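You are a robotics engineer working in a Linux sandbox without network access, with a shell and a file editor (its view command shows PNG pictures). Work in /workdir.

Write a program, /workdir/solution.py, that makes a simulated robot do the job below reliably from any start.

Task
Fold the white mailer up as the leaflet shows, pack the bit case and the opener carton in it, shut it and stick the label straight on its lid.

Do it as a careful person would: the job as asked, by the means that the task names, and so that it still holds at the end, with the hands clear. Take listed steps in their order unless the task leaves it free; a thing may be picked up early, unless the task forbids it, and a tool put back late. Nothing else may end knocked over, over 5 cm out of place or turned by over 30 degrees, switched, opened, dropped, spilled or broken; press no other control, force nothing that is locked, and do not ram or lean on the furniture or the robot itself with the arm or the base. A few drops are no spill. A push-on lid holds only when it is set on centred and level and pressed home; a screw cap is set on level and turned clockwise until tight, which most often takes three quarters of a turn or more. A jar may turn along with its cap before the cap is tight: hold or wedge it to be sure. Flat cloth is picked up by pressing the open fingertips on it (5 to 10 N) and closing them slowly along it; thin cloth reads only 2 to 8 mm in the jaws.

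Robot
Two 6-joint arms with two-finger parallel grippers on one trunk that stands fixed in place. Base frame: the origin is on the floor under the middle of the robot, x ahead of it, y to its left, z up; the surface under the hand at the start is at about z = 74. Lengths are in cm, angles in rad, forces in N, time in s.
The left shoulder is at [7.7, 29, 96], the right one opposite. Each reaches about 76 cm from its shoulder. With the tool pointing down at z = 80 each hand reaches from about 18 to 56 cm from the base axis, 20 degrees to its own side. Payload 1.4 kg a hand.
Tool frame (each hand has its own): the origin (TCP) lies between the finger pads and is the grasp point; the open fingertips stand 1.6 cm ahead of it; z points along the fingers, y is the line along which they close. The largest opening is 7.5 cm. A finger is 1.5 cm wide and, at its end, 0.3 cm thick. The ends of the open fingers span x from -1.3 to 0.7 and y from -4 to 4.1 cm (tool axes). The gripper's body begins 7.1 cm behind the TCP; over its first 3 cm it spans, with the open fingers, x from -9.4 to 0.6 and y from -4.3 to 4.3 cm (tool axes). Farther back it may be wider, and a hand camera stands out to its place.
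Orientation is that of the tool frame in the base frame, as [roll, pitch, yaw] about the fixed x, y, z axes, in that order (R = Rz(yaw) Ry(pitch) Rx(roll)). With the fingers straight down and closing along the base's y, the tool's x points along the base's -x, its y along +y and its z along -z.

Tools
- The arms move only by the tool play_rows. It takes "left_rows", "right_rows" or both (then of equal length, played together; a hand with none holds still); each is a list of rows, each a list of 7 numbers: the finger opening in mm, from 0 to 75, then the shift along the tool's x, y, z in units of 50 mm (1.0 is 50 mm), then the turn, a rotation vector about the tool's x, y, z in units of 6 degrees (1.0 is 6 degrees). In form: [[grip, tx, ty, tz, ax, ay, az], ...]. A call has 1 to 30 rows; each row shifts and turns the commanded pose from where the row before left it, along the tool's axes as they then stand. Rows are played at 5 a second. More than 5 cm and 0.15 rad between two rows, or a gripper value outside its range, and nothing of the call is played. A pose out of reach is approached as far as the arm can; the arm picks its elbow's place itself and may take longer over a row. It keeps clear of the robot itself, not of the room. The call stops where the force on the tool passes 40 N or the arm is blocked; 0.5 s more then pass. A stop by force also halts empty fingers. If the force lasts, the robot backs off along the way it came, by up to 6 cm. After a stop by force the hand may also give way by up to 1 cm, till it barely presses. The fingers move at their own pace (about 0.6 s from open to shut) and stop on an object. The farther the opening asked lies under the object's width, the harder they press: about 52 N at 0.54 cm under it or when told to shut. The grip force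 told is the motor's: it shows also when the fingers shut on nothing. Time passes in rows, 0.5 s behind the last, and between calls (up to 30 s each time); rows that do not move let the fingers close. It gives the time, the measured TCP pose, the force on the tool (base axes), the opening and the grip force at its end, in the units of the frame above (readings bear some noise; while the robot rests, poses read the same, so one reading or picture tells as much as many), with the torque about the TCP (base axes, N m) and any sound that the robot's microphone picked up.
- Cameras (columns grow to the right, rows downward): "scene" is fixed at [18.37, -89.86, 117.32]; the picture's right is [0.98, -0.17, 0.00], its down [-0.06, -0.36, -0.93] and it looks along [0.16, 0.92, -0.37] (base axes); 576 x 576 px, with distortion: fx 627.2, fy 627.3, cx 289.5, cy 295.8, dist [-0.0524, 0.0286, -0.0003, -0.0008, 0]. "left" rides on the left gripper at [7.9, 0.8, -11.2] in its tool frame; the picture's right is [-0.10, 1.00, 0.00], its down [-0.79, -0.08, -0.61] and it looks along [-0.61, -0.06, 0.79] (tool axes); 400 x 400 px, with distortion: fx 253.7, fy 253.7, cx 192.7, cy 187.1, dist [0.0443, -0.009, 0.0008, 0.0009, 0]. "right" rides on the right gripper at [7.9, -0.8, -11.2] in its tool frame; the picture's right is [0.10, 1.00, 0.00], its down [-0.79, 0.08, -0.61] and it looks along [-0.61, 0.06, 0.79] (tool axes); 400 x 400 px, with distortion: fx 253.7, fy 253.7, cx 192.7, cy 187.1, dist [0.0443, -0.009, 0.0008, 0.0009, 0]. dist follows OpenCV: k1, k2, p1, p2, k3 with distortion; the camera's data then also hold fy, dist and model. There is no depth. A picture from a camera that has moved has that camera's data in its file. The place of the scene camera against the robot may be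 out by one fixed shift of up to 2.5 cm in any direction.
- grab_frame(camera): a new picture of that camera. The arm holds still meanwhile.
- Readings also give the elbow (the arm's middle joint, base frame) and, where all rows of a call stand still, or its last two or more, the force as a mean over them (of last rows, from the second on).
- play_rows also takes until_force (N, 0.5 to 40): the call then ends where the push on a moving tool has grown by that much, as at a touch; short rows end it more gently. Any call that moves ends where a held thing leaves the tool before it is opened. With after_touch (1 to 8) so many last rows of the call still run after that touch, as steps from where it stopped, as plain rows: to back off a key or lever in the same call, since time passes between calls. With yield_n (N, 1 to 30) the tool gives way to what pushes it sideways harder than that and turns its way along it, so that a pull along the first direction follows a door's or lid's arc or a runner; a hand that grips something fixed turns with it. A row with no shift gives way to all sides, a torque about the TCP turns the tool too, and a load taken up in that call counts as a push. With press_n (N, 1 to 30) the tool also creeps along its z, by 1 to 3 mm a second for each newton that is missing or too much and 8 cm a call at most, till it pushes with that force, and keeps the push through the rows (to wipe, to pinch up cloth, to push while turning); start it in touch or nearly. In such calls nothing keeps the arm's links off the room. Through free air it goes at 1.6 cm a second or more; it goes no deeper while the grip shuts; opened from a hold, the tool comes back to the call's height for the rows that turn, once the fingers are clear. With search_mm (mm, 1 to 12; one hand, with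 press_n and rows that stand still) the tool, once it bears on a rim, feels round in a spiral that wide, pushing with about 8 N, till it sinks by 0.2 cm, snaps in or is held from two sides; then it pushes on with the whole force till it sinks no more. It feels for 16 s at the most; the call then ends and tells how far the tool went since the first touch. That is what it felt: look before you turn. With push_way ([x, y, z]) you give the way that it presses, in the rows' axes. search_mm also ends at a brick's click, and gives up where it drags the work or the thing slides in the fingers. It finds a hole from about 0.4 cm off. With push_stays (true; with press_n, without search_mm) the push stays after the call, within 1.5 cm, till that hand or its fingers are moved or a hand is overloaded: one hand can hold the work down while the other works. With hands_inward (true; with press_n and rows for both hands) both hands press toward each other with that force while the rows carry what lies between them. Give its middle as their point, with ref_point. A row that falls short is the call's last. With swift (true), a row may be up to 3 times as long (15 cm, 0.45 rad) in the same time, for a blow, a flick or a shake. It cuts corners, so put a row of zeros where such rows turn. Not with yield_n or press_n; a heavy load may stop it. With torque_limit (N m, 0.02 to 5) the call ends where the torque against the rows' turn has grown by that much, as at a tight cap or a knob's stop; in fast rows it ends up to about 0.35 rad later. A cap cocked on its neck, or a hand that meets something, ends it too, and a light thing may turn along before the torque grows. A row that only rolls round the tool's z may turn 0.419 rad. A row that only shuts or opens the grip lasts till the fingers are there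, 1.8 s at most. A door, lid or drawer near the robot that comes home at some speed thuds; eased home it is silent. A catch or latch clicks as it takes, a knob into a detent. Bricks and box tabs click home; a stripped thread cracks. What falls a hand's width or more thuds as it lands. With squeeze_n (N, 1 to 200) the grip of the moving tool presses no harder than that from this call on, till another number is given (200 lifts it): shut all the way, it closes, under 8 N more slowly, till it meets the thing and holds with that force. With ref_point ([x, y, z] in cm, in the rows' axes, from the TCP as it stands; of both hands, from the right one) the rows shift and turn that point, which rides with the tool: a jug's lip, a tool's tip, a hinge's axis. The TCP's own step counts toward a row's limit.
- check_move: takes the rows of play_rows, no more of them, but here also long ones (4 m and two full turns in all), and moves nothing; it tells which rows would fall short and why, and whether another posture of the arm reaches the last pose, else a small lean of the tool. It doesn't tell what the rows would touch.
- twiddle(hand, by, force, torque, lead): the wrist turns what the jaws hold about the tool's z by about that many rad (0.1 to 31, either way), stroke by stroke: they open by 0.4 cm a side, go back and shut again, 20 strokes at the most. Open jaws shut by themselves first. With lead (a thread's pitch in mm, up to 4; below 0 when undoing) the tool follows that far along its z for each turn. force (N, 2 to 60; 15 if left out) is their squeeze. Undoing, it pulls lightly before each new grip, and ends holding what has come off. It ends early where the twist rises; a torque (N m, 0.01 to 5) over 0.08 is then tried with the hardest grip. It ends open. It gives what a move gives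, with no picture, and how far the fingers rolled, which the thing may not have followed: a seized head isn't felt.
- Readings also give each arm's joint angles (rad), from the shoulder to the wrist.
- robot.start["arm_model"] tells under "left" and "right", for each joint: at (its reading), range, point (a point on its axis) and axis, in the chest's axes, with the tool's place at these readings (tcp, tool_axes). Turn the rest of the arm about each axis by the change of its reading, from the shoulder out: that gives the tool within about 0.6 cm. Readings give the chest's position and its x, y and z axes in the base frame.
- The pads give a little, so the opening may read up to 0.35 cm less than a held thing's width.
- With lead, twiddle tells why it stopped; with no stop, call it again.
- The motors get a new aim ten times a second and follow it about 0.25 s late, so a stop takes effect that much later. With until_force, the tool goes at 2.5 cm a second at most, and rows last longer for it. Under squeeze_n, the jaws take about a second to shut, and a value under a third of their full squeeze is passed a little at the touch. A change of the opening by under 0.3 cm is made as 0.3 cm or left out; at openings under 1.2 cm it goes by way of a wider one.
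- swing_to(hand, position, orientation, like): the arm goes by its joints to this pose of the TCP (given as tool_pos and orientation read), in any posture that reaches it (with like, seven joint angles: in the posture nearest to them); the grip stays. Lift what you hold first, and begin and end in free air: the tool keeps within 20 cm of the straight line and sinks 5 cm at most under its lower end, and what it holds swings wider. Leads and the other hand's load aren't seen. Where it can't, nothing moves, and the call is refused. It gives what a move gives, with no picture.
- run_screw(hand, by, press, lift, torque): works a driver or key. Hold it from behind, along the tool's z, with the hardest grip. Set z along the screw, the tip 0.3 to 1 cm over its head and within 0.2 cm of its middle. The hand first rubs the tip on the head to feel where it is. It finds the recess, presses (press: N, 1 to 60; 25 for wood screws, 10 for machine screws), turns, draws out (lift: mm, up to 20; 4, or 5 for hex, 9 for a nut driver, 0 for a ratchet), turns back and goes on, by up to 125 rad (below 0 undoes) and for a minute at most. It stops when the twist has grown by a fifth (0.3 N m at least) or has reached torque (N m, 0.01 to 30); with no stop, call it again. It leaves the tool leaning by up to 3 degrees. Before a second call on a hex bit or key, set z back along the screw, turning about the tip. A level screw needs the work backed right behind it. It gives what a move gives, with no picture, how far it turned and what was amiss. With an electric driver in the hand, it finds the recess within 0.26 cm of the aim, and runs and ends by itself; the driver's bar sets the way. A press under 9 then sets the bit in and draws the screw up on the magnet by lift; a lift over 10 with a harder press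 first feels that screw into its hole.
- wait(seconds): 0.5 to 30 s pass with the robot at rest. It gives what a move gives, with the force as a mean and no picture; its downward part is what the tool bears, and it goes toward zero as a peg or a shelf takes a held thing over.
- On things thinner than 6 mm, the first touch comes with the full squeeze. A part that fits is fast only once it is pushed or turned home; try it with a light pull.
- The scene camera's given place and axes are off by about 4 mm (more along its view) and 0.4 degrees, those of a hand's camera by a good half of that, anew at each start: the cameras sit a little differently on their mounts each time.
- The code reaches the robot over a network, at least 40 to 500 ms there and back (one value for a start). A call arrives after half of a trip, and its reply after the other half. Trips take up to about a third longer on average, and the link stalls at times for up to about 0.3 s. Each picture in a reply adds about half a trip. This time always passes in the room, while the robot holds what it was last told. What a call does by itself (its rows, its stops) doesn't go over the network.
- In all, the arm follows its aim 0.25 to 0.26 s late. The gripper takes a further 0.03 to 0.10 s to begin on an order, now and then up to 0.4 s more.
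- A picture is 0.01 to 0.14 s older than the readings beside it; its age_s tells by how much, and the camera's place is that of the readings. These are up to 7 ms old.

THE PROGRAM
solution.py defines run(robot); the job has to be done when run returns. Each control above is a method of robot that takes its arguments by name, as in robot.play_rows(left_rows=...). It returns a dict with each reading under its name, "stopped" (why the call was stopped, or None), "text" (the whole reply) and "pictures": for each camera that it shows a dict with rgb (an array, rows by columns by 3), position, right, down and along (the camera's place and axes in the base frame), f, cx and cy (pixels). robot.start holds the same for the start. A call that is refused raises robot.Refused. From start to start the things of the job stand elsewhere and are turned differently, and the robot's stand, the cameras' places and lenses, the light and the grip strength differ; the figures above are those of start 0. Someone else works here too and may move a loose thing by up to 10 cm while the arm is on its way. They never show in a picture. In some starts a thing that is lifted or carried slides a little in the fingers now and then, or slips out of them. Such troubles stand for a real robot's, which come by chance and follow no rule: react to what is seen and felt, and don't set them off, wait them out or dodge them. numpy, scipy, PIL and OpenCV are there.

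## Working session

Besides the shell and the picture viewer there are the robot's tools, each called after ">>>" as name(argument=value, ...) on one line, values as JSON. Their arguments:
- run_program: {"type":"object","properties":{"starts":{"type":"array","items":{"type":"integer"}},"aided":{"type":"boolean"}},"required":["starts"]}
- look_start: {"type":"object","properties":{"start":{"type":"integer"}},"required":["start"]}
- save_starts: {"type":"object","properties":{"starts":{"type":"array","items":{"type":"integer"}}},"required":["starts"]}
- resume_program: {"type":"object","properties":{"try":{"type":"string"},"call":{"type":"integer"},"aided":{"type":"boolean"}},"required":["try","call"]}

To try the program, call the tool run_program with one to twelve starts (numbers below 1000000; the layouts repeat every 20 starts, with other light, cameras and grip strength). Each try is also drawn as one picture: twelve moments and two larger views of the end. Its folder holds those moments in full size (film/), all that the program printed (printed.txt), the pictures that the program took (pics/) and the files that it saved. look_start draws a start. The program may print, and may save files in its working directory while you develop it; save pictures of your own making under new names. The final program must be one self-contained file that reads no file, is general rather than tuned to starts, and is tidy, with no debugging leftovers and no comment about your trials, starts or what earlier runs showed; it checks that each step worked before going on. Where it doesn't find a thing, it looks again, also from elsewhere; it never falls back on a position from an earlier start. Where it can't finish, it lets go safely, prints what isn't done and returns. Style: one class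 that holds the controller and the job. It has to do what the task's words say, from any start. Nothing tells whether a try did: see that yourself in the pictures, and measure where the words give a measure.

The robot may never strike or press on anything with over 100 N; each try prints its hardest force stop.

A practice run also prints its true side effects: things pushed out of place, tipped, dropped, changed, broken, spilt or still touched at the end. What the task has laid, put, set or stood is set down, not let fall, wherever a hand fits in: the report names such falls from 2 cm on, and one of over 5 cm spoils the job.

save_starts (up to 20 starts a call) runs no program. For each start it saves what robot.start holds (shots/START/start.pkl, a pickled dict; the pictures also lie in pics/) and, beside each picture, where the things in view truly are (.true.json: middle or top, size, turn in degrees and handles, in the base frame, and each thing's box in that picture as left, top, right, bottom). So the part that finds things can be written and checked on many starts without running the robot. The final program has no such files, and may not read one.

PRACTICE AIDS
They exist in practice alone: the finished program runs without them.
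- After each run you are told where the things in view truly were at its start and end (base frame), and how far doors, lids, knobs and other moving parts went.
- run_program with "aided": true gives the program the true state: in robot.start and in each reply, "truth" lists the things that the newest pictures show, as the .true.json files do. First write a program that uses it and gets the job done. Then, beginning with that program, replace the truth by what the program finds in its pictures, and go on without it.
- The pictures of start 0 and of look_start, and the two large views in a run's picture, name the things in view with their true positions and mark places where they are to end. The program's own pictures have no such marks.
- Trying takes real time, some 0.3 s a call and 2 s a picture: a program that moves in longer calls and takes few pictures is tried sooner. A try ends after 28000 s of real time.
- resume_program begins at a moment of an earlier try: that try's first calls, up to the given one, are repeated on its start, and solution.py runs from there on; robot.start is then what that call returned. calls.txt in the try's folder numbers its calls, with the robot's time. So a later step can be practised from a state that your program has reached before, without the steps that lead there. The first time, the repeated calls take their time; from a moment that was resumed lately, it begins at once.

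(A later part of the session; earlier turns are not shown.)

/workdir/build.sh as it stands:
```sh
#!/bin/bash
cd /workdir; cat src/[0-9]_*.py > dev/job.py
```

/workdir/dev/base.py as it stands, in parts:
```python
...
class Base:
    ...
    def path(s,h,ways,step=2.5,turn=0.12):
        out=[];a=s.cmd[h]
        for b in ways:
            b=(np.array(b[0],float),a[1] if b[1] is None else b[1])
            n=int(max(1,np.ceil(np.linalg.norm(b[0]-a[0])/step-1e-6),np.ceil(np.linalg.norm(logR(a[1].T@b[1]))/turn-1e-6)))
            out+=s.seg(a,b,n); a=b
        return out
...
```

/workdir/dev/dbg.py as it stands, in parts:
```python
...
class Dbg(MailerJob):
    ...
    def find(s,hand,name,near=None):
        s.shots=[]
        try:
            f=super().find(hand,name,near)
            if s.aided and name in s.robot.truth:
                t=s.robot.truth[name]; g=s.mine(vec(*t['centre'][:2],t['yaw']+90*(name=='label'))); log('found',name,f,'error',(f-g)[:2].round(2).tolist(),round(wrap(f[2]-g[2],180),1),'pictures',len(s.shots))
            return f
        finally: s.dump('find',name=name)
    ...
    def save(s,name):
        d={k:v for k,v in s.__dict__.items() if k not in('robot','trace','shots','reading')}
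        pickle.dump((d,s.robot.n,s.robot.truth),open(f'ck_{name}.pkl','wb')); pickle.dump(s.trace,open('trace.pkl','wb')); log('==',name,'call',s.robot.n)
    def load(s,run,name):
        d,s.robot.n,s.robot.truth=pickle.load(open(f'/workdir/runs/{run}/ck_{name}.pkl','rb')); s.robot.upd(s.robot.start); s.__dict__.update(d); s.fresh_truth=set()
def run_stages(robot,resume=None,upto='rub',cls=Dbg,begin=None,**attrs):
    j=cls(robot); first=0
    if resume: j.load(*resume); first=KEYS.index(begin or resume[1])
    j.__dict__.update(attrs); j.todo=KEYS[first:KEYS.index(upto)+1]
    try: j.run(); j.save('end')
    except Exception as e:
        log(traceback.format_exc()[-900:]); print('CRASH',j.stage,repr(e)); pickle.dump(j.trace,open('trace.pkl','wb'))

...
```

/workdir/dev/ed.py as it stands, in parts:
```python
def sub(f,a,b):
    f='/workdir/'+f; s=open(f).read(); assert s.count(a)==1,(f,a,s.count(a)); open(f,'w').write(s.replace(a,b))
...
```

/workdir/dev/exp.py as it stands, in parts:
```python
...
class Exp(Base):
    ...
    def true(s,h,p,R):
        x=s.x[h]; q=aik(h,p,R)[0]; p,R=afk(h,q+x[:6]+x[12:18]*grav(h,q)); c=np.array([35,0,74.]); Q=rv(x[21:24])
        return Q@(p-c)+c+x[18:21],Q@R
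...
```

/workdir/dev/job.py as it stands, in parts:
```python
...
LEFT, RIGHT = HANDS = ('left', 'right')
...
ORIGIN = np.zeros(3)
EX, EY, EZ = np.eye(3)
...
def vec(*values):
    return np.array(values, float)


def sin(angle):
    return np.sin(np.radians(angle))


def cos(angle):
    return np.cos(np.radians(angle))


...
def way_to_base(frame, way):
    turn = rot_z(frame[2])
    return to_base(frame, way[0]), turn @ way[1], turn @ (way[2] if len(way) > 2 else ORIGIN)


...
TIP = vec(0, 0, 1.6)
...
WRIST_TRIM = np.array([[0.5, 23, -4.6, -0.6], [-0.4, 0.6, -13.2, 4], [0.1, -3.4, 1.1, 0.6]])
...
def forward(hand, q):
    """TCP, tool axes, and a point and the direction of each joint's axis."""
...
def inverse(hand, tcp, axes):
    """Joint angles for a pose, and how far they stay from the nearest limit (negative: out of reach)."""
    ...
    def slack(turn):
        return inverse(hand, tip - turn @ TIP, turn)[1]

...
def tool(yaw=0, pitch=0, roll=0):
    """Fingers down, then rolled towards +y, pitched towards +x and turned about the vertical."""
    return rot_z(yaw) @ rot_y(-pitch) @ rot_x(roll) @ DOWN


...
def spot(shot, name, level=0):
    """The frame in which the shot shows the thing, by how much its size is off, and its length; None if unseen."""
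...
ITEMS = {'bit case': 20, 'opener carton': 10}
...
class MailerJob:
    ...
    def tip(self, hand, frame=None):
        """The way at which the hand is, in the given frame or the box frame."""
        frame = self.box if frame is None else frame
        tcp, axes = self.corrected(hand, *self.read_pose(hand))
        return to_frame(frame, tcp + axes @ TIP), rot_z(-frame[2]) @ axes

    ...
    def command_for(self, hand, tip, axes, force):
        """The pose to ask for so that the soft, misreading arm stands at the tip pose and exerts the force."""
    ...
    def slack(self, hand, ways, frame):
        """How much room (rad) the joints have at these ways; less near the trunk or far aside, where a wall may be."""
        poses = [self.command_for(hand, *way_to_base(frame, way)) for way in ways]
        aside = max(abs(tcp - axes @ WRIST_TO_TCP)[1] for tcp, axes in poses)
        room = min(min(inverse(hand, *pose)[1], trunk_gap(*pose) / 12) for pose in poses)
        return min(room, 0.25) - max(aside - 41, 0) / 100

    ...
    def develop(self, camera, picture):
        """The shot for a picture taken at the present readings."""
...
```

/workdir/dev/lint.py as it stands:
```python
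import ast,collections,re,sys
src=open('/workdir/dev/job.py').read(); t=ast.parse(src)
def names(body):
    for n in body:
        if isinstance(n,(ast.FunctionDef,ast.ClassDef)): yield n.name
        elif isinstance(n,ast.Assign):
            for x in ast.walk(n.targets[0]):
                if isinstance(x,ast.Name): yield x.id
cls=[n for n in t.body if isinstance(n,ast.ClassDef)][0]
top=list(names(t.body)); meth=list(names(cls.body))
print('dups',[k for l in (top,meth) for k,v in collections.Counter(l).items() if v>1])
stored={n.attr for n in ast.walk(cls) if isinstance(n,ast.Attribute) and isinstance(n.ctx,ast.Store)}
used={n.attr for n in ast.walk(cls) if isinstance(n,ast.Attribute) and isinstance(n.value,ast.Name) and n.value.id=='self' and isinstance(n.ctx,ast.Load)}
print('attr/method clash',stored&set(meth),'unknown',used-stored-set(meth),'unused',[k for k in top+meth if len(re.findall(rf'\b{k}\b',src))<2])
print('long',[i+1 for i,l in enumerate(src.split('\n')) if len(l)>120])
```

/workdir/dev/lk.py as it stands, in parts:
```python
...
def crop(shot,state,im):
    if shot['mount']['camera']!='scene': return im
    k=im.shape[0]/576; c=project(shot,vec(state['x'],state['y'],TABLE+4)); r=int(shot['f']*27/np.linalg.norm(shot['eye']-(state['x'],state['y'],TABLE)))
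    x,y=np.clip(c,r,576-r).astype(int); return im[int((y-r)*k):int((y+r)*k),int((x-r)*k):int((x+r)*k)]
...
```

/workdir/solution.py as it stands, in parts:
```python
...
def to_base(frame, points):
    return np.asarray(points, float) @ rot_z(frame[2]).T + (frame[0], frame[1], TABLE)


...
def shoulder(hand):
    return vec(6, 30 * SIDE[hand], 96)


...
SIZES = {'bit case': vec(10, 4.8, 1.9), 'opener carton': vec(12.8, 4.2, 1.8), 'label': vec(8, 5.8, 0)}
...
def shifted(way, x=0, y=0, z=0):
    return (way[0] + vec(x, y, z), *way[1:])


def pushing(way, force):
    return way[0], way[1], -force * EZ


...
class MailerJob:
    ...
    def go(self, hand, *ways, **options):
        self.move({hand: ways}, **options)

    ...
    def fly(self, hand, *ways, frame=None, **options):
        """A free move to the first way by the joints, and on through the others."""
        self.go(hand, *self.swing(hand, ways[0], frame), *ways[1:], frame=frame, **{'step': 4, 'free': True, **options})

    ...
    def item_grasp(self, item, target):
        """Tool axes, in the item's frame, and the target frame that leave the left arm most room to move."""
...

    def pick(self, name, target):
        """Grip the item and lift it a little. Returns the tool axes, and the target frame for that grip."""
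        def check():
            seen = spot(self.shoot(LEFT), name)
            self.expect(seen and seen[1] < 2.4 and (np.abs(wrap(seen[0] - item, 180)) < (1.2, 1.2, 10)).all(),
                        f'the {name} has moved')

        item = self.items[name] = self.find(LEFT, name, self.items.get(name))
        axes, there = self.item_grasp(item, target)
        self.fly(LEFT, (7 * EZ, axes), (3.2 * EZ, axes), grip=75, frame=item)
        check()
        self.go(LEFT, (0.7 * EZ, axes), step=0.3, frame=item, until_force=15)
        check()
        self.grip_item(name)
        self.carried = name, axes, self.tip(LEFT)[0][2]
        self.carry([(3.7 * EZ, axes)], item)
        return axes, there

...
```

```bash
cd /workdir && cat > tmp/ends.py <<'E'
import sys,glob,json,numpy as np
from PIL import Image,ImageDraw
run=sys.argv[1]; dirs=sorted(glob.glob(f'/workdir/runs/{run}_start*')); S=210
out=Image.new('RGB',(6*S,S*((len(dirs)+2)//3)))
for i,d in enumerate(dirs):
    files=sorted(glob.glob(d+'/pics/*_left.png'),key=lambda f:int(f.split('/')[-1].split('_')[0])); files=files[len(files)//2:]
    J={f:json.load(open(f[:-4]+'.json')) for f in files}
    front=[f for f in files if J[f]['position'][0]<26 and J[f]['position'][2]>104 and abs(J[f]['position'][1]-9)<6 and J[f]['along'][0]>0.45]
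    for k,f in enumerate((front[-1] if front else None,files[-1])):
        if f:
            im=Image.open(f).convert('RGB').crop((90,40,300,250) if k==0 else (40,0,360,320)).point(lambda v:255*(v/255)**0.7).resize((S,S)); ImageDraw.Draw(im).text((3,3),d[-3:]+' '+f.split('/')[-1][:3],fill=(255,0,0))
            out.paste(im,((i%3*2+k)*S,i//3*S))
out.save(f'/workdir/tmp/ends_{run}.png')
E
python3 tmp/ends.py 151
cat > tmp/q246.py <<'E'
import sys,glob,json; sys.path.insert(0,'/workdir/dev')
from job import *
np.set_printoptions(suppress=True,precision=2,linewidth=200)
s0=json.load(open('/workdir/runs/151_start246/pics/001_left.json')) 
import pickle
st=pickle.load(open(sorted(glob.glob('/workdir/shots/*/start.pkl'))[0],'rb'))
P=st['pictures']['left']; R=Rotation.from_euler('xyz',st['left_orientation']).as_matrix(); C=np.c_[P['right'],P['down'],P['along']]
mR=R.T@C; mp=(np.array(P['position'])-st['left_tool_pos'])@R
for f in sorted(glob.glob('/workdir/runs/151_start246/pics/*_left.json')):
    n=int(f.split('/')[-1].split('_')[0])
    if n<385 or n>470: continue
    j=json.load(open(f)); C=np.c_[j['right'],j['down'],j['along']]; R=C@mR.T; p=np.array(j['position'])-R@mp
    q,sl=inverse(LEFT,p,R); print(n,p+R@TIP,R[:,2],q,round(sl,2))
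E
python3 tmp/q246.py; grep -n "carton" -A14 runs/152_start246/log.txt | tail -40 | cut -c1-200
```

```text
385 [39.38  9.24 84.11] [ 0.06 -0.28 -0.96] [ 0.54  0.46  1.75  0.74  1.36 -0.85] 0.8
388 [35.95 30.58 89.  ] [ 0.21 -0.37 -0.91] [-0.13  0.03  2.09  0.84  1.17 -1.17] 0.69
393 [56.21 42.32 85.25] [ 0.44  0.15 -0.89] [-0.24  0.71  1.34  0.61  1.61  0.14] 0.85
395 [60.97 44.32 77.74] [ 0.49 -0.17 -0.85] [-0.31  1.03  1.07  0.58  1.25 -0.58] 0.58
402 [35.94 30.7  88.94] [ 0.21 -0.37 -0.9 ] [-0.14  0.04  2.09  0.85  1.16 -1.18] 0.69
406 [36.07 30.5  89.25] [ 0.21 -0.37 -0.9 ] [-0.13  0.03  2.08  0.85  1.16 -1.18] 0.68
411 [56.17 42.11 85.47] [ 0.44  0.15 -0.89] [-0.23  0.71  1.34  0.62  1.61  0.14] 0.85
413 [63.67 41.21 84.35] [ 0.57  0.2  -0.8 ] [-0.18  0.87  1.16  0.47  1.67  0.19] 0.67
415 [72.81 44.31 77.97] [ 0.76 -0.26 -0.6 ] [-0.31  1.36  0.62  0.34  1.07 -0.49] 0.13
422 [36.31 30.52 89.54] [ 0.21 -0.37 -0.9 ] [-0.13  0.04  2.06  0.86  1.16 -1.18] 0.67
426 [35.86 30.58 89.13] [ 0.21 -0.37 -0.9 ] [-0.14  0.03  2.08  0.85  1.16 -1.18] 0.68
431 [63.8  40.98 84.75] [ 0.58  0.2  -0.79] [-0.17  0.87  1.15  0.47  1.67  0.19] 0.66
433 [61.76 42.08 84.26] [ 0.57  0.21 -0.79] [-0.2   0.79  1.31  0.39  1.67  0.17] 0.82
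435 [73.33 44.86 78.55] [ 0.79 -0.25 -0.56] [-0.32  1.35  0.65  0.28  1.06 -0.48] 0.16
437 [74.54 44.6  77.58] [ 0.8  -0.26 -0.53] [-0.32  1.43  0.55  0.25  1.05 -0.48] 0.06
445 [36.07 30.52 89.28] [ 0.21 -0.38 -0.9 ] [-0.14  0.03  2.08  0.85  1.16 -1.18] 0.68
449 [35.96 30.56 89.19] [ 0.21 -0.38 -0.9 ] [-0.14  0.03  2.08  0.85  1.16 -1.18] 0.68
454 [63.93 41.25 84.71] [ 0.58  0.2  -0.79] [-0.17  0.87  1.16  0.46  1.67  0.18] 0.67
456 [61.45 41.81 84.16] [ 0.57  0.21 -0.8 ] [-0.19  0.78  1.33  0.39  1.67  0.18] 0.84
458 [72.05 44.29 78.18] [ 0.74 -0.25 -0.62] [-0.31  1.33  0.66  0.36  1.09 -0.49] 0.17
460 [73.02 43.89 77.25] [ 0.76 -0.26 -0.6 ] [-0.3   1.38  0.61  0.32  1.08 -0.48] 0.12
468 [36.29 30.69 89.41] [ 0.22 -0.37 -0.9 ] [-0.14  0.04  2.07  0.86  1.16 -1.19] 0.68
18:found opener carton [ 60.8  43.5 -23.2] error [0.05, -0.22] -0.5 pictures 2
19-== square call 27
20-28 [35] look_flat:1141 L[-0.6 21.1 14.8] e[0.4 0.1 -0.2] F[3 -1 0] o7.5 R[-0.9 -21.2 14.9] e[0.1 -0.2 -0.1] F[-1 -1 -1] o7.5 
21-FLAT [41.3  2.2 -8.4] 
22-32 [38] slide:1311 L[3.4 11.9 2. ] e[-0.1 -0.1 0.2] F[-2 0 2] o0.0 R[3.5 -11.9 1.9] e[0. 0.1 0.2] F[1 0 0] o0.0 
23-33 [40] slide:1313 L[3.4 12. 0.3] e[-0.1 -0. -0.3] F[-3 1 5] o0.0 R[3.5 -11.9 0.2] e[-0. 0.1 -0.4] F[-2 -1 5] o0.0 
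24-34 [43] slide:1314 L[-3.4 8.7 0.2] e[2.8 0.2 -0.4] F[5 1 8] o0.0 R[0.4 -13.9 0.2] e[2.4 1.6 -0.4] F[4 2 9] o0.0 | box[-3.6 -2.   5.4]
25-35 [44] slide:1318 L[1.9 11.4 6.4] e[-1.8 0.2 -0.8] F[0 0 -2] o0.0 R[2.2 -12.6 6.3] e[-1.9 -1. -0.9] F[1 -1 -3] o0.0 | box[ 1.8  0.6 -2.6]
26-36 [46] look_flat:1141 L[-1.6 21.2 14.8] e[-0.6 0.2 -0.2] F[4 -2 1] o7.5 R[-1.6 -21.3 15.1] e[-0.6 -0.3 0.1] F[3 1 1] o7.47 
27-FLAT [37.4  0.7 -2.9] | box[-0.1 -0.1  0.4]
28-40 [48] slide:1311 L[2.5 11.8 1.7] e[-1. -0.2 -0. ] F[0 0 2] o0.0 R[2.6 -12.2 1.8] e[-0.9 -0.2 0. ] F[-3 -3 1] o0.0 
29-41 [50] slide:1313 L[3.1 11.9 0.3] e[-0.4 -0.1 -0.3] F[-3 2 5] o0.0 R[3.1 -12.1 0.2] e[-0.4 -0.1 -0.4] F[3 2 6] o0.0 
30-42 [52] slide:1314 L[1. 11.1 0.2] e[1.7 0.2 -0.3] F[6 1 6] o0.0 R[2.2 -12.5 0.2] e[1.4 0.8 -0.4] F[5 2 7] o0.0 | box[-0.9 -0.4  2.2]
31-43 [53] slide:1318 L[1.9 11.8 6.8] e[-1.5 0.1 -0.5] F[1 0 -3] o0.0 R[2.2 -12.7 6.7] e[-1.2 -0.7 -0.5] F[1 -1 -3] o0.0 | box[ 0.8  0.2 -0.8]
32-44 [55] look_flat:1141 L[-1.5 21.1 14.8] e[-0.5 0.1 -0.2] F[4 -2 0] o7.47 R[-1.4 -21.3 15. ] e[-0.4 -0.3 0. ] F[0 0 -1] o7.5 
--
315:== carton call 377
316-378 [559] stand_box:1683 L[-0.9 21. 14.8] e[0.1 -0. -0.2] F[-2 0 -1] o7.47 R[-1.3 -20.8 15.3] e[-0.3 0.2 0.3] F[-4 -1 -1] o7.45 
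317-381 LOOK stand_box:1685 [38.8 9.2 6.3] lid-29 w0.04 197/280 ERR [0.1 -0. 0.1] tuck+4
318-382 [562] pack:1699 R[-3.1 -36. 17.9] e[-0.1 0. -0.1] F[2 -1 0] o7.45 
319-383 [566] pick:1244 L[20.6 30.4 10.8] e[-0. -0.1 0. ] F[-6 0 0] o7.47 
320-    joints [-0.23, 0.73, 0.0, 1.31, 0.64, 1.62, 0.15] mine [-0.23, 0.73, 1.31, 0.64, 1.62, 0.15] cmd [-0.23, 0.72, 1.32, 0.62, 1.62, 0.15] gap [0.09, 0.01]
321:found opener carton [ 60.6  43.7 -22.6] error [-0.36, 0.08] 0.4 pictures 1
322-GRASP [ 60.6  43.7 -22.6] [ 0.5  0.  -0.9] [0.2, 0.2]
323-385 [568] pick:1246 L[25.6 32. 3.3] e[0.1 0.1 0.1] F[1 -1 2] o7.47 
324-    joints [-0.31, 1.03, 0.0, 1.06, 0.58, 1.25, -0.58] mine [-0.31, 1.04, 1.06, 0.59, 1.25, -0.58] cmd [-0.32, 1.04, 1.07, 0.58, 1.24, -0.6] gap [0.19, 0.02]
325-387 [571] pick:1248 L[25.4 31.9 0.6] e[-0. 0. -0.1] F[-4 -2 2] o7.47 
326-    joints [-0.32, 1.08, 0.0, 1.09, 0.52, 1.24, -0.59] mine [-0.32, 1.08, 1.09, 0.52, 1.24, -0.59] cmd [-0.32, 1.08, 1.1, 0.52, 1.24, -0.6] gap [0.12, 0.01]
327-389 [574] pick:1250 L[25.5 31.9 0.5] e[0.1 -0. -0.2] F[1 1 -1] o4.12 
328-    joints [-0.32, 1.08, 0.0, 1.08, 0.52, 1.24, -0.6] mine [-0.32, 1.08, 1.09, 0.52, 1.24, -0.6] cmd [-0.32, 1.08, 1.1, 0.52, 1.24, -0.6] gap [0.2, 0.0]
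329-390 [575] pick:1252 L[25.3 31.9 3.2] e[-0.2 0. -0.5] F[5 1 -3] o4.12 
330-    joints [-0.32, 1.04, 0.0, 1.06, 0.6, 1.24, -0.6] mine [-0.32, 1.04, 1.05, 0.6, 1.24, -0.6] cmd [-0.32, 1.03, 1.06, 0.6, 1.24, -0.6] gap [0.51, 0.01]
331-391 [581] pack:1703 L[0.1 -0.2 9.7] e[-0.2 0. -0. ] F[-4 3 -1] o4.12 | o[ 0.   0.  10.3 -1.3]
332-393 [583] set_down:1274 L[0.3 -0.3 5.9] e[-0.2 -0. 0. ] F[-1 0 1] o4.12 | o[ 0.2 -0.1  6.5  0.7]
333-394 [586] set_down:1276 L[0.3 -0.2 2.6] e[-0.2 0. -0. ] F[0 0 1] o4.12 | o[ 0.2 -0.   3.1  0.7]
334-395 [587] set_down:1278 L[0.4 -0.3 2.5] e[-0.1 0. -0. ] F[-2 0 1] o5.12 
335-396 [588] set_down:1280 L[0.3 -0.2 9.6] e[-0.2 0. -0.4] F[0 0 -2] o5.12 
```

View /workdir/tmp/ends_151.png

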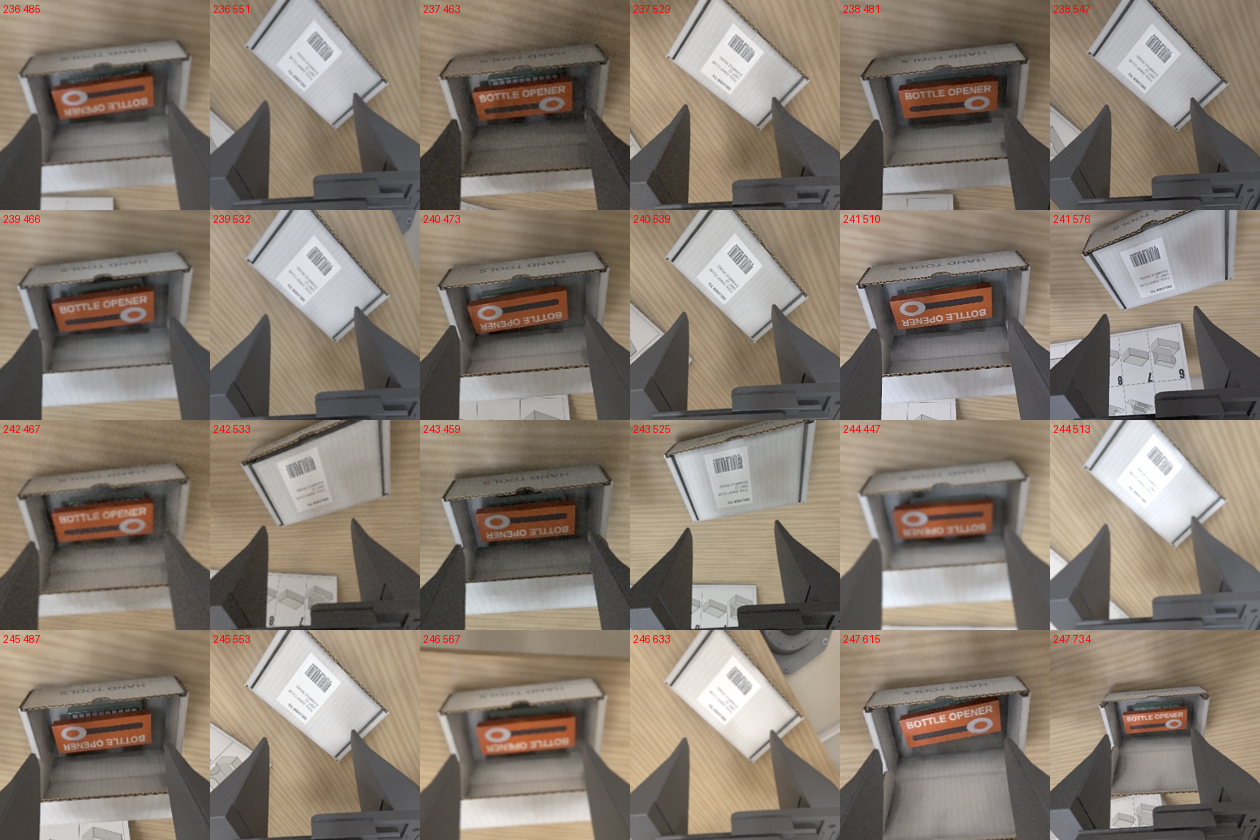

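```bash
cd /workdir && cat > tmp/q246b.py <<'E'
import sys,glob,json,pickle; sys.path.insert(0,'/workdir/dev')
from job import *
from PIL import Image
np.set_printoptions(suppress=True,precision=2,linewidth=200)
d,n,T=pickle.load(open('/workdir/runs/152_start246/ck_carton.pkl','rb'))
j=MailerJob.__new__(MailerJob); j.__dict__.update(d)
print('errors',np.degrees(j.errors[LEFT][:6]), 'trim',WRIST_TRIM@np.r_[1,j.errors[LEFT][3:6]])
st=pickle.load(open(sorted(glob.glob('/workdir/shots/*/start.pkl'))[0],'rb'))
P=st['pictures']['left']; R=Rotation.from_euler('xyz',st['left_orientation']).as_matrix(); C=np.c_[P['right'],P['down'],P['along']]
mR=R.T@C; mp=(np.array(P['position'])-st['left_tool_pos'])@R
ims=[]
for f in sorted(glob.glob('/workdir/runs/151_start246/pics/*_left.json')):
    n=int(f.split('/')[-1].split('_')[0])
    if n<390 or n>520: continue
    p=json.load(open(f)); C=np.c_[p['right'],p['down'],p['along']]; R=C@mR.T; t=np.array(p['position'])-R@mp
    if t[0]<50: continue
    j.reading={'left_tool_pos':t,'left_orientation':Rotation.from_matrix(R).as_euler('xyz')}
    p['rgb']=np.asarray(Image.open(f[:-5]+'.png').convert('RGB'))
    shot=j.develop(LEFT,p); seen=spot(shot,'opener carton'); tip=j.tip(LEFT,ORIGIN)
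    q,sl=inverse(LEFT,t,R); pts=forward(LEFT,q+j.errors[LEFT][:6])[2]; s=(pts[3]-pts[1])/51.7
    print(n,'read',t+R@TIP,'model',tip[0],tip[1][:,2],'elbow',q[2].round(2),'1-s2',round(1-s@s,3),'seen',seen and (seen[0],round(seen[1],2)))
    ims.append(Image.open(f[:-5]+'.png').convert('RGB').resize((250,250)))
out=Image.new('RGB',(1500,250*((len(ims)+5)//6)))
for i,im in enumerate(ims): out.paste(im,(i%6*250,i//6*250))
out.save('/workdir/tmp/v246.png')
E
python3 tmp/q246b.py
```

```text
errors [-0.34 -0.07  0.34  2.13 -0.43 -3.07] trim [ 1.42 -0.49 -0.07]
393 read [56.21 42.32 85.25] model [55.63 41.85 10.69] [ 0.4   0.14 -0.91] elbow 1.34 1-s2 0.277 seen (array([ 60.57,  43.71, -22.25]), np.float64(0.2))
395 read [60.97 44.32 77.74] model [60.48 43.79  3.2 ] [ 0.46 -0.18 -0.87] elbow 1.07 1-s2 0.168 seen (array([ 65.39,  43.57, -23.11]), np.float64(1.71))
411 read [56.17 42.11 85.47] model [55.59 41.65 10.91] [ 0.4   0.14 -0.91] elbow 1.34 1-s2 0.278 seen (array([ 69.94,  43.34, -23.2 ]), np.float64(0.66))
413 read [63.67 41.21 84.35] model [63.03 40.89  9.55] [ 0.53  0.19 -0.82] elbow 1.16 1-s2 0.201 seen (array([ 69.87,  43.14, -23.46]), np.float64(0.62))
415 read [72.81 44.31 77.97] model [71.73 43.7   2.98] [ 0.73 -0.26 -0.63] elbow 0.62 1-s2 0.039 seen (array([ 66.84,  43.39, -23.96]), np.float64(6.76))
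431 read [63.8  40.98 84.75] model [63.16 40.67  9.93] [ 0.54  0.19 -0.82] elbow 1.15 1-s2 0.199 seen (array([ 69.75,  43.32, -23.11]), np.float64(0.61))
433 read [61.76 42.08 84.26] model [61.17 41.73  9.47] [ 0.53  0.2  -0.82] elbow 1.31 1-s2 0.263 seen (array([ 69.99,  43.37, -23.05]), np.float64(0.67))
435 read [73.33 44.86 78.55] model [72.27 44.25  3.53] [ 0.76 -0.26 -0.6 ] elbow 0.65 1-s2 0.045 seen (array([ 66.7 ,  43.69, -23.47]), np.float64(6.28))
437 read [74.54 44.6  77.58] model [73.52 44.02  2.56] [ 0.78 -0.27 -0.56] elbow 0.55 1-s2 0.028 seen (array([ 65.95,  44.63, -63.43]), np.float64(8.39))
454 read [63.93 41.25 84.71] model [63.3  40.94  9.88] [ 0.54  0.2  -0.82] elbow 1.16 1-s2 0.201 seen (array([ 67.71,  43.73, -22.2 ]), np.float64(3.84))
456 read [61.45 41.81 84.16] model [60.87 41.46  9.39] [ 0.53  0.2  -0.82] elbow 1.33 1-s2 0.272 seen (array([ 69.74,  43.12, -22.34]), np.float64(0.64))
458 read [72.05 44.29 78.18] model [70.96 43.67  3.21] [ 0.72 -0.26 -0.65] elbow 0.66 1-s2 0.047 seen (array([ 66.63,  43.36, -22.93]), np.float64(5.77))
460 read [73.02 43.89 77.25] model [71.94 43.3   2.27] [ 0.73 -0.26 -0.63] elbow 0.61 1-s2 0.038 seen (array([ 66.07,  43.63, -22.62]), np.float64(6.88))
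477 read [63.78 40.94 84.62] model [63.15 40.64  9.8 ] [ 0.54  0.2  -0.82] elbow 1.17 1-s2 0.207 seen (array([ 67.71,  43.78, -22.05]), np.float64(3.9))
479 read [61.48 41.81 84.17] model [60.9  41.46  9.4 ] [ 0.53  0.2  -0.82] elbow 1.32 1-s2 0.27 seen (array([ 69.74,  43.12, -22.46]), np.float64(0.64))
481 read [72.2  44.16 78.24] model [71.1  43.55  3.27] [ 0.72 -0.26 -0.65] elbow 0.64 1-s2 0.044 seen (array([ 66.68,  43.29, -22.62]), np.float64(5.81))
483 read [72.83 44.01 77.26] model [71.75 43.41  2.3 ] [ 0.73 -0.27 -0.63] elbow 0.61 1-s2 0.037 seen (array([ 66.12,  43.61, -22.62]), np.float64(6.82))
500 read [63.61 40.85 84.72] model [62.99 40.54  9.91] [ 0.54  0.19 -0.82] elbow 1.19 1-s2 0.212 seen (array([ 69.29,  42.89, -22.54]), np.float64(0.54))
502 read [70.59 43.61 78.19] model [69.44 42.99  3.29] [ 0.65 -0.25 -0.72] elbow 0.55 1-s2 0.028 seen (array([ 67.06,  42.7 , -23.96]), np.float64(5.39))
504 read [70.11 43.86 75.38] model [68.95 43.23  0.56] [ 0.64 -0.25 -0.73] elbow 0.59 1-s2 0.034 seen (array([ 65.51,  43.26, -31.33]), np.float64(8.35))
```

View /workdir/tmp/v246.png

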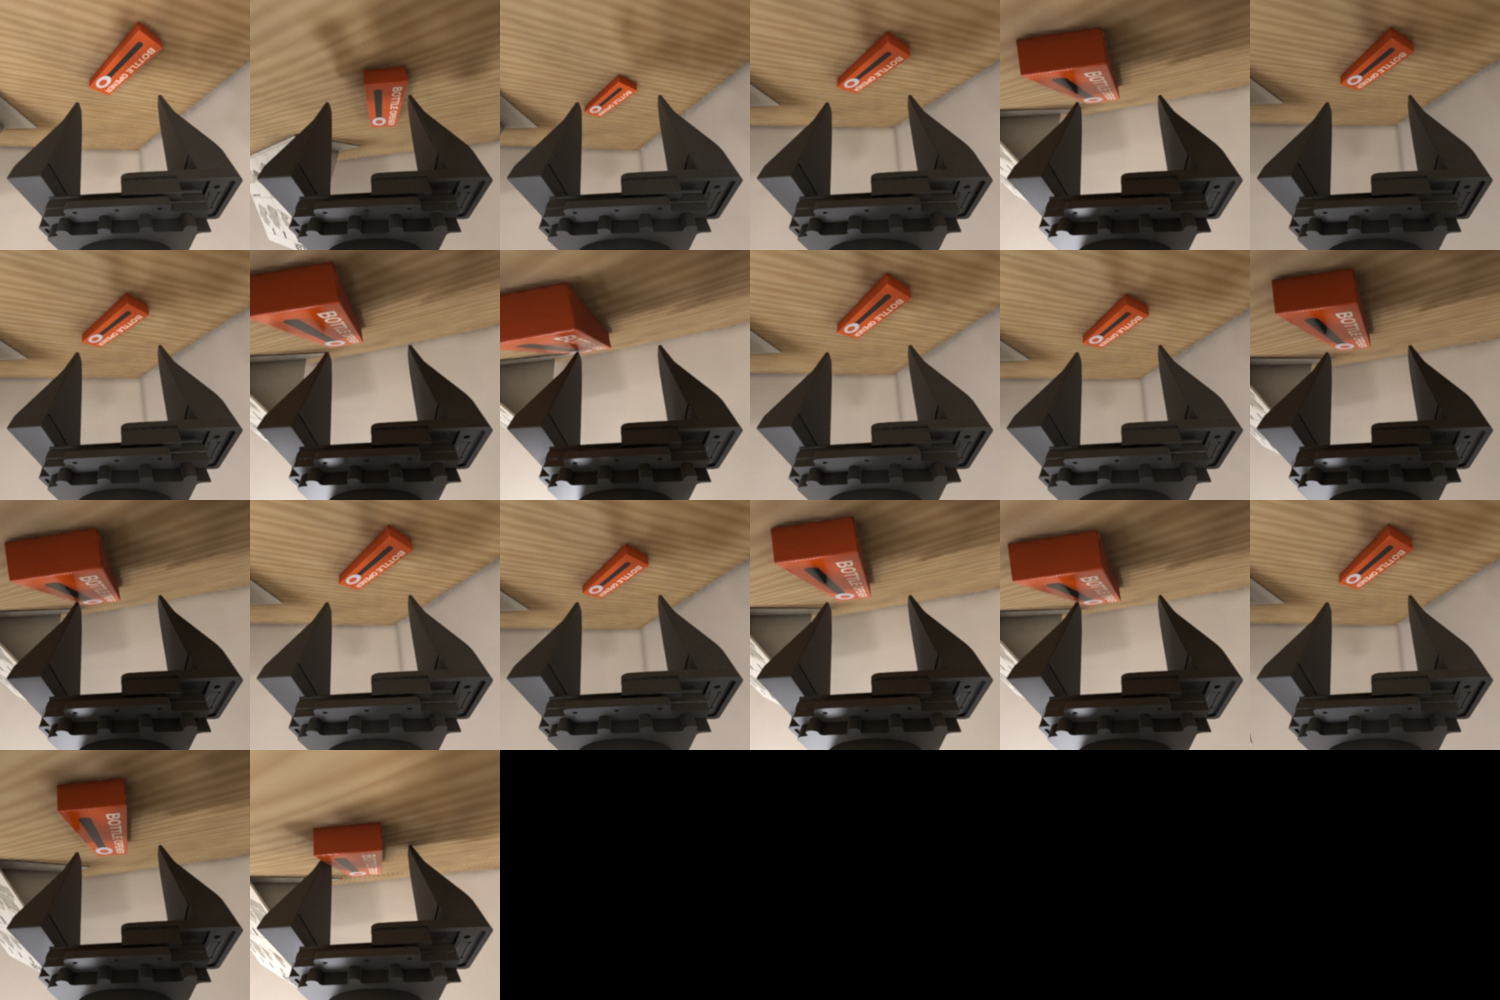

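```bash
cd /workdir && cat > tmp/reach.py <<'E'
import sys,glob,json,pickle; sys.path.insert(0,'/workdir/dev')
from job import *
np.set_printoptions(suppress=True,precision=2,linewidth=200)
d,n,T=pickle.load(open('/workdir/runs/152_start246/ck_carton.pkl','rb'))
j=MailerJob.__new__(MailerJob); j.__dict__.update(d)
def room(item): return max(j.slack(LEFT,[(z*EZ,tool(e,p)) for z in (0.6,9)],item) for e in (0,180) for p in (15,30,0,-12,42))
def stretch(item): return max(min(inverse(LEFT,*j.command_for(LEFT,*way_to_base(item,(z*EZ,tool(e,p)))))[1] for z in (0.6,9)) for e in (0,180) for p in (15,30,0,-12,42))
seen={}
for s in sorted(glob.glob('/workdir/shots/*/')):
    k=int(s.split('/')[-2])%20
    for f in glob.glob(s+'**/*.true.json',recursive=True):
        t=json.load(open(f)); t=t if isinstance(t,list) else t.get('things',t)
        for x in t:
            if x['name'] in ITEMS: seen[k,x['name']]=vec(*x['centre'][:2],x['yaw'])
for (k,name),f in sorted(seen.items()):
    r=[stretch(f+(9*cos(a),9*sin(a),0)) for a in range(0,360,20)]
    print(k,name,f,'dist',np.hypot(*(f[:2]-(6,30))).round(1),'slack',round(stretch(f),2),'bad of 18:',sum(np.array(r)<0.1),'min',round(min(r),2))
for p in (30,42,46):
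    for z in (0.7,2.2):
        print(p,z,[ (x,round(inverse(LEFT,*j.command_for(LEFT,vec(x,30,74+z),tool(0,p),ORIGIN))[1],2)) for x in range(64,78,2)])
E
python3 tmp/reach.py
```

```text
0 bit case [27.1 31.7 56. ] dist 21.2 slack 0.68 bad of 18: 0 min 0.34
0 opener carton [38.4 27.7 87. ] dist 32.5 slack 0.73 bad of 18: 0 min 0.6
1 bit case [ 33.3  34.1 139. ] dist 27.6 slack 0.77 bad of 18: 0 min 0.6
1 opener carton [43.6 26.9 86. ] dist 37.7 slack 0.66 bad of 18: 0 min 0.44
2 bit case [33.4 30.1 -5. ] dist 27.4 slack 0.76 bad of 18: 0 min 0.62
2 opener carton [ 50.4  23.3 141. ] dist 44.9 slack 1.14 bad of 18: 0 min 0.91
3 bit case [37.9 34.3 -5. ] dist 32.2 slack 0.8 bad of 18: 0 min 0.7
3 opener carton [52.6 39.3 30. ] dist 47.5 slack 1.19 bad of 18: 0 min 0.91
4 bit case [33.6 46.7 90. ] dist 32.3 slack 0.87 bad of 18: 0 min 0.67
4 opener carton [ 45.9  47.5 102. ] dist 43.6 slack 0.59 bad of 18: 2 min 0.03
5 bit case [30.5 33.   9. ] dist 24.7 slack 0.76 bad of 18: 0 min 0.59
5 opener carton [42.2 26.2 65. ] dist 36.4 slack 0.78 bad of 18: 0 min 0.59
6 bit case [46.6 39.4 10. ] dist 41.7 slack 0.93 bad of 18: 0 min 0.83
6 opener carton [ 61.   43.5 -23. ] dist 56.6 slack 0.81 bad of 18: 6 min -1.04
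7 bit case [  37.1   23.4 -102. ] dist 31.8 slack 0.75 bad of 18: 0 min 0.59
7 opener carton [ 48.1  13.2 125. ] dist 45.3 slack 1.14 bad of 18: 0 min 0.89
8 bit case [ 27.9  25.7 101. ] dist 22.3 slack 0.67 bad of 18: 0 min 0.3
8 opener carton [  44.    16.5 -174. ] dist 40.3 slack 0.9 bad of 18: 0 min 0.76
9 bit case [ 36.1  20.3 162. ] dist 31.6 slack 0.76 bad of 18: 0 min 0.66
9 opener carton [46.6 31.9 83. ] dist 40.6 slack 0.62 bad of 18: 0 min 0.38
10 bit case [35.4 36.3 27. ] dist 30.1 slack 0.73 bad of 18: 0 min 0.62
10 opener carton [  41.3   25.1 -177. ] dist 35.6 slack 0.95 bad of 18: 0 min 0.73
11 bit case [  37.4   34.9 -164. ] dist 31.8 slack 0.78 bad of 18: 0 min 0.69
11 opener carton [  54.1   35.6 -175. ] dist 48.4 slack 1.2 bad of 18: 0 min 0.91
12 bit case [  44.    38.2 -105. ] dist 38.9 slack 0.85 bad of 18: 0 min 0.65
12 opener carton [55.4 41.9 43. ] dist 50.8 slack 1.14 bad of 18: 0 min 0.66
13 bit case [ 28.8  18.5 -10. ] dist 25.5 slack 0.78 bad of 18: 0 min 0.6
13 opener carton [45.7 14.4 13. ] dist 42.7 slack 1.04 bad of 18: 0 min 0.87
14 bit case [ 28.3  39.4 137. ] dist 24.2 slack 0.71 bad of 18: 0 min 0.39
14 opener carton [44.  27.6 78. ] dist 38.1 slack 0.65 bad of 18: 0 min 0.47
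15 bit case [ 43.3  35.4 -88. ] dist 37.7 slack 0.66 bad of 18: 0 min 0.47
15 opener carton [ 55.3  29.2 121. ] dist 49.3 slack 0.86 bad of 18: 3 min -0.06
16 bit case [ 32.8  22.7 145. ] dist 27.8 slack 0.76 bad of 18: 0 min 0.62
16 opener carton [45.7 32.7 54. ] dist 39.8 slack 1.0 bad of 18: 0 min 0.77
17 bit case [ 27.2  28.8 -17. ] dist 21.2 slack 0.63 bad of 18: 0 min 0.43
17 opener carton [  43.7   27.7 -177. ] dist 37.8 slack 0.97 bad of 18: 0 min 0.74
18 bit case [  30.2   26.9 -120. ] dist 24.4 slack 0.71 bad of 18: 0 min 0.39
18 opener carton [  43.7   27.2 -145. ] dist 37.8 slack 0.9 bad of 18: 0 min 0.75
19 bit case [45.6 32.1 14. ] dist 39.7 slack 0.94 bad of 18: 0 min 0.73
19 opener carton [  52.5   23.3 -169. ] dist 47.0 slack 1.21 bad of 18: 0 min 0.92
30 0.7 [(64, np.float64(0.65)), (66, np.float64(0.43)), (68, np.float64(-0.01)), (70, np.float64(-0.77)), (72, np.float64(-1.51)), (74, np.float64(-2.35)), (76, np.float64(-3.28))]
30 2.2 [(64, np.float64(0.64)), (66, np.float64(0.41)), (68, np.float64(-0.05)), (70, np.float64(-0.81)), (72, np.float64(-1.55)), (74, np.float64(-2.39)), (76, np.float64(-3.33))]
42 0.7 [(64, np.float64(1.03)), (66, np.float64(0.89)), (68, np.float64(0.74)), (70, np.float64(0.55)), (72, np.float64(0.25)), (74, np.float64(-0.44)), (76, np.float64(-1.14))]
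42 2.2 [(64, np.float64(1.03)), (66, np.float64(0.89)), (68, np.float64(0.73)), (70, np.float64(0.54)), (72, np.float64(0.23)), (74, np.float64(-0.46)), (76, np.float64(-1.16))]
46 0.7 [(64, np.float64(1.13)), (66, np.float64(1.0)), (68, np.float64(0.86)), (70, np.float64(0.69)), (72, np.float64(0.49)), (74, np.float64(0.12)), (76, np.float64(-0.6))]
46 2.2 [(64, np.float64(1.12)), (66, np.float64(1.0)), (68, np.float64(0.85)), (70, np.float64(0.69)), (72, np.float64(0.49)), (74, np.float64(0.11)), (76, np.float64(-0.61))]
```

```bash
cd /workdir && cat dev/ed.py | head -30; cat > tmp/e1.py <<'E'
import sys; sys.path.insert(0,'/workdir/dev')
from ed import *
sub(S,'''    def pick(self, name, target):''','''    def draw_near(self, name):
        """Drag an item that lies at the edge of reach towards the shoulder, with the fingertips on its top."""
        x, y = self.items[name][:2] - shoulder(LEFT)[:2]
        frame = vec(*self.items[name][:2], np.degrees(np.arctan2(y, x)))
        first, last = ((vec(out, 0, SIZES[name][2] + 0.4), tool(0, 44)) for out in (0, -10))
        self.fly(LEFT, shifted(first, z=6), shifted(first, z=1.2), grip=0, frame=frame)
        self.go(LEFT, first, pushing(first, 5), pushing(last, 5), last, shifted(last, z=6), step=1, frame=frame)
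        self.items[name] = vec(*to_base(frame, last[0])[:2], 0)

    def pick(self, name, target):''')
sub(S,'''        item = self.items[name] = self.find(LEFT, name, self.items.get(name))
        axes, there = self.item_grasp(item, target)
''','''        for drawn in (False, True):
            item = self.items[name] = self.find(LEFT, name, self.items.get(name))
            axes, there = self.item_grasp(item, target)
            if drawn or self.slack(LEFT, [(0.6 * EZ, axes)], item) > 0.05:
                break
            self.draw_near(name)
''')
E
python3 tmp/e1.py && ./build.sh && python3 dev/lint.py
cat > dev/stub_far.py <<'E'
import sys; sys.path.insert(0,'/workdir/dev')
from dbg import *
class Far(Dbg):
    """first pushes the carton out to the edge of reach"""
    pushed=False
    def pick(s,name,target):
        if not s.pushed and name=='opener carton':
            s.pushed=True
            it=s.find(LEFT,name,s.items[name]); x,y=it[:2]-shoulder(LEFT)[:2]; fr=vec(*it[:2],np.degrees(np.arctan2(y,x)))
            a,b=((vec(o,0,2.2),tool(0,44)) for o in (0,s.out))
            s.fly(LEFT,shifted(a,z=6),shifted(a,z=1.2),grip=0,frame=fr)
            s.go(LEFT,a,pushing(a,5),pushing(b,5),b,shifted(b,z=6),step=1,frame=fr)
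            s.items[name]=vec(*to_base(fr,b[0])[:2],0)
        return super().pick(name,target)
def run(robot): run_stages(robot,resume=('152_start246','carton'),upto='carton',cls=Far,out=10.5)
E
cp dev/stub_far.py solution.py
```

```text
def sub(f,a,b):
    f='/workdir/'+f; s=open(f).read(); assert s.count(a)==1,(f,a,s.count(a)); open(f,'w').write(s.replace(a,b))
def between(f,a,b,new):
    f='/workdir/'+f; s=open(f).read(); assert s.count(a)==1,(f,a,s.count(a)); i=s.index(a); j=s.index(b,i+1); open(f,'w').write(s[:i]+new+s[j:])
G,V,C,S='src/1_geometry.py','src/2_vision.py','src/3_control.py','src/4_steps.py'
dups []
attr/method clash set() unknown set() unused ['__init__']
long []
```

>>> resume_program(try="152_start246", call=377, aided=true)

```text
start 246: the program ran to its end; ended at 642 s after 60 calls; force stops 0; side effects: none; picture: runs/153_start246/film.png
truly, at the start (base frame, cm): white mailer middle [41.3, 2.1, 74.1], turned -99.0 degrees; bit case middle [46.6, 39.4, 74.9], turned 10.0 degrees; white mailer inside top [41.7, 2.0, 74.3], turned -99.0 degrees; opener carton middle [61.0, 43.5, 74.9], turned -23.0 degrees; label middle [52.9, -28.0, 81.5], turned -86.0 degrees; white mailer right front ear middle [31.3, -7.9, 74.1], turned to -0.0 degrees (shut 90.0, open 0.0); white mailer front wall middle [32.9, 3.3, 74.1], turned to 0.0 degrees (shut 90.0, open 0.0); white mailer right outer wall middle [39.4, -10.3, 74.1], turned to -0.0 degrees (shut 90.0, open 0.0); white mailer right wall top middle [38.9, -13.7, 74.1], turned to 0.0 degrees (shut 90.0, open 0.0); white mailer right inner wall middle [38.4, -17.1, 74.1], turned to 0.0 degrees (shut 90.0, open 0.0); white mailer left front ear middle [34.7, 14.6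, 74.1], turned to -0.0 degrees (shut 90.0, open 0.0); white mailer right back ear middle [47.9, -10.4, 74.1], turned to 0.0 degrees (shut 90.0, open 0.0); white mailer left outer wall middle [43.2, 14.4, 74.1], turned to -0.0 degrees (shut 90.0, open 0.0); white mailer left wall top middle [43.7, 17.9, 74.1], turned to 0.0 degrees (shut 90.0, open 0.0); white mailer left inner wall middle [44.2, 21.3, 74.1], turned to 0.0 degrees (shut 90.0, open 0.0); white mailer back wall middle [49.8, 0.8, 74.1], turned to -0.0 degrees (shut 90.0, open 0.0)
truly, at the end (base frame, cm): white mailer middle [38.8, 9.1, 74.1], turned -84.0 degrees; bit case middle [39.1, 9.4, 75.2], turned -83.0 degrees; white mailer inside top [39.2, 9.1, 74.3], turned -84.0 degrees; opener carton middle [39.1, 9.6, 77.1], turned -82.0 degrees; label middle [52.9, -28.0, 81.5], turned -86.0 degrees; white mailer left wall top middle [37.8, 18.0, 80.5], turned to 80.1 degrees (shut 90.0, open 0.0); white mailer left lid wing middle [46.3, 20.4, 85.0], turned to 9.2 degrees (shut 90.0, open 0.0); white mailer left outer wall middle [37.8, 18.3, 77.3], turned to 89.6 degrees (shut 90.0, open 0.0); white mailer left inner wall middle [37.9, 17.6, 77.5], turned to 99.1 degrees (shut 90.0, open 0.0); white mailer left front ear middle [34.8, 17.7, 77.1], turned to 89.5 degrees (shut 90.0, open 0.0); white mailer left back ear middle [41.2, 18.4, 77.4], turned to 89.4 degrees (shut 90.0, open 0.0); white mailer front wall middle [33.5, 8.5, 77.3], turned to 90.5 degrees (shut 90.0, open 0.0); white mailer lid middle [47.8, 10.0, 84.8], turned to -27.0 degrees (shut 90.0, open 0.0); white mailer back wall middle [44.5, 9.7, 77.3], turned to 83.4 degrees (shut 90.0, open 0.0); white mailer tuck flap middle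 [49.5, 10.2, 91.7], turned to 57.7 degrees (shut 90.0, open 0.0); label feeder middle [57.2, -27.7, 77.7], turned -86.0 degrees
truly, parts that move: white mailer right front ear turns from 90 (shut) to 0 (open) degrees: -0 at the start, -70.4 to 149.4 on the way, 89.5 at the end; white mailer front wall turns from 90 (shut) to 0 (open) degrees: 0 at the start, -0.1 to 158.7 on the way, 90.5 at the end; white mailer right outer wall turns from 90 (shut) to 0 (open) degrees: -0 at the start, -0.1 to 90.4 on the way, 89.6 at the end; white mailer right wall top turns from 90 (shut) to 0 (open) degrees: 0 at the start, 0 to 89.4 on the way, 80 at the end; white mailer right inner wall turns from 90 (shut) to 0 (open) degrees: 0 at the start, 0 to 116.7 on the way, 99.3 at the end; white mailer left front ear turns from 90 (shut) to 0 (open) degrees: -0 at the start, -70.4 to 144.8 on the way, 89.5 at the end; white mailer right back ear turns from 90 (shut) to 0 (open) degrees: 0 at the start, -74.1 to 148.5 on the way, 89.4 at the end; white mailer left outer wall turns from 90 (shut) to 0 (open) degrees: -0 at the start, -0 to 90.4 on the way, 89.6 at the end
Trying to pack the opener carton: the opener carton is not seen where it was.
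Trying to pack the opener carton: a move was stopped (out of reach).
```

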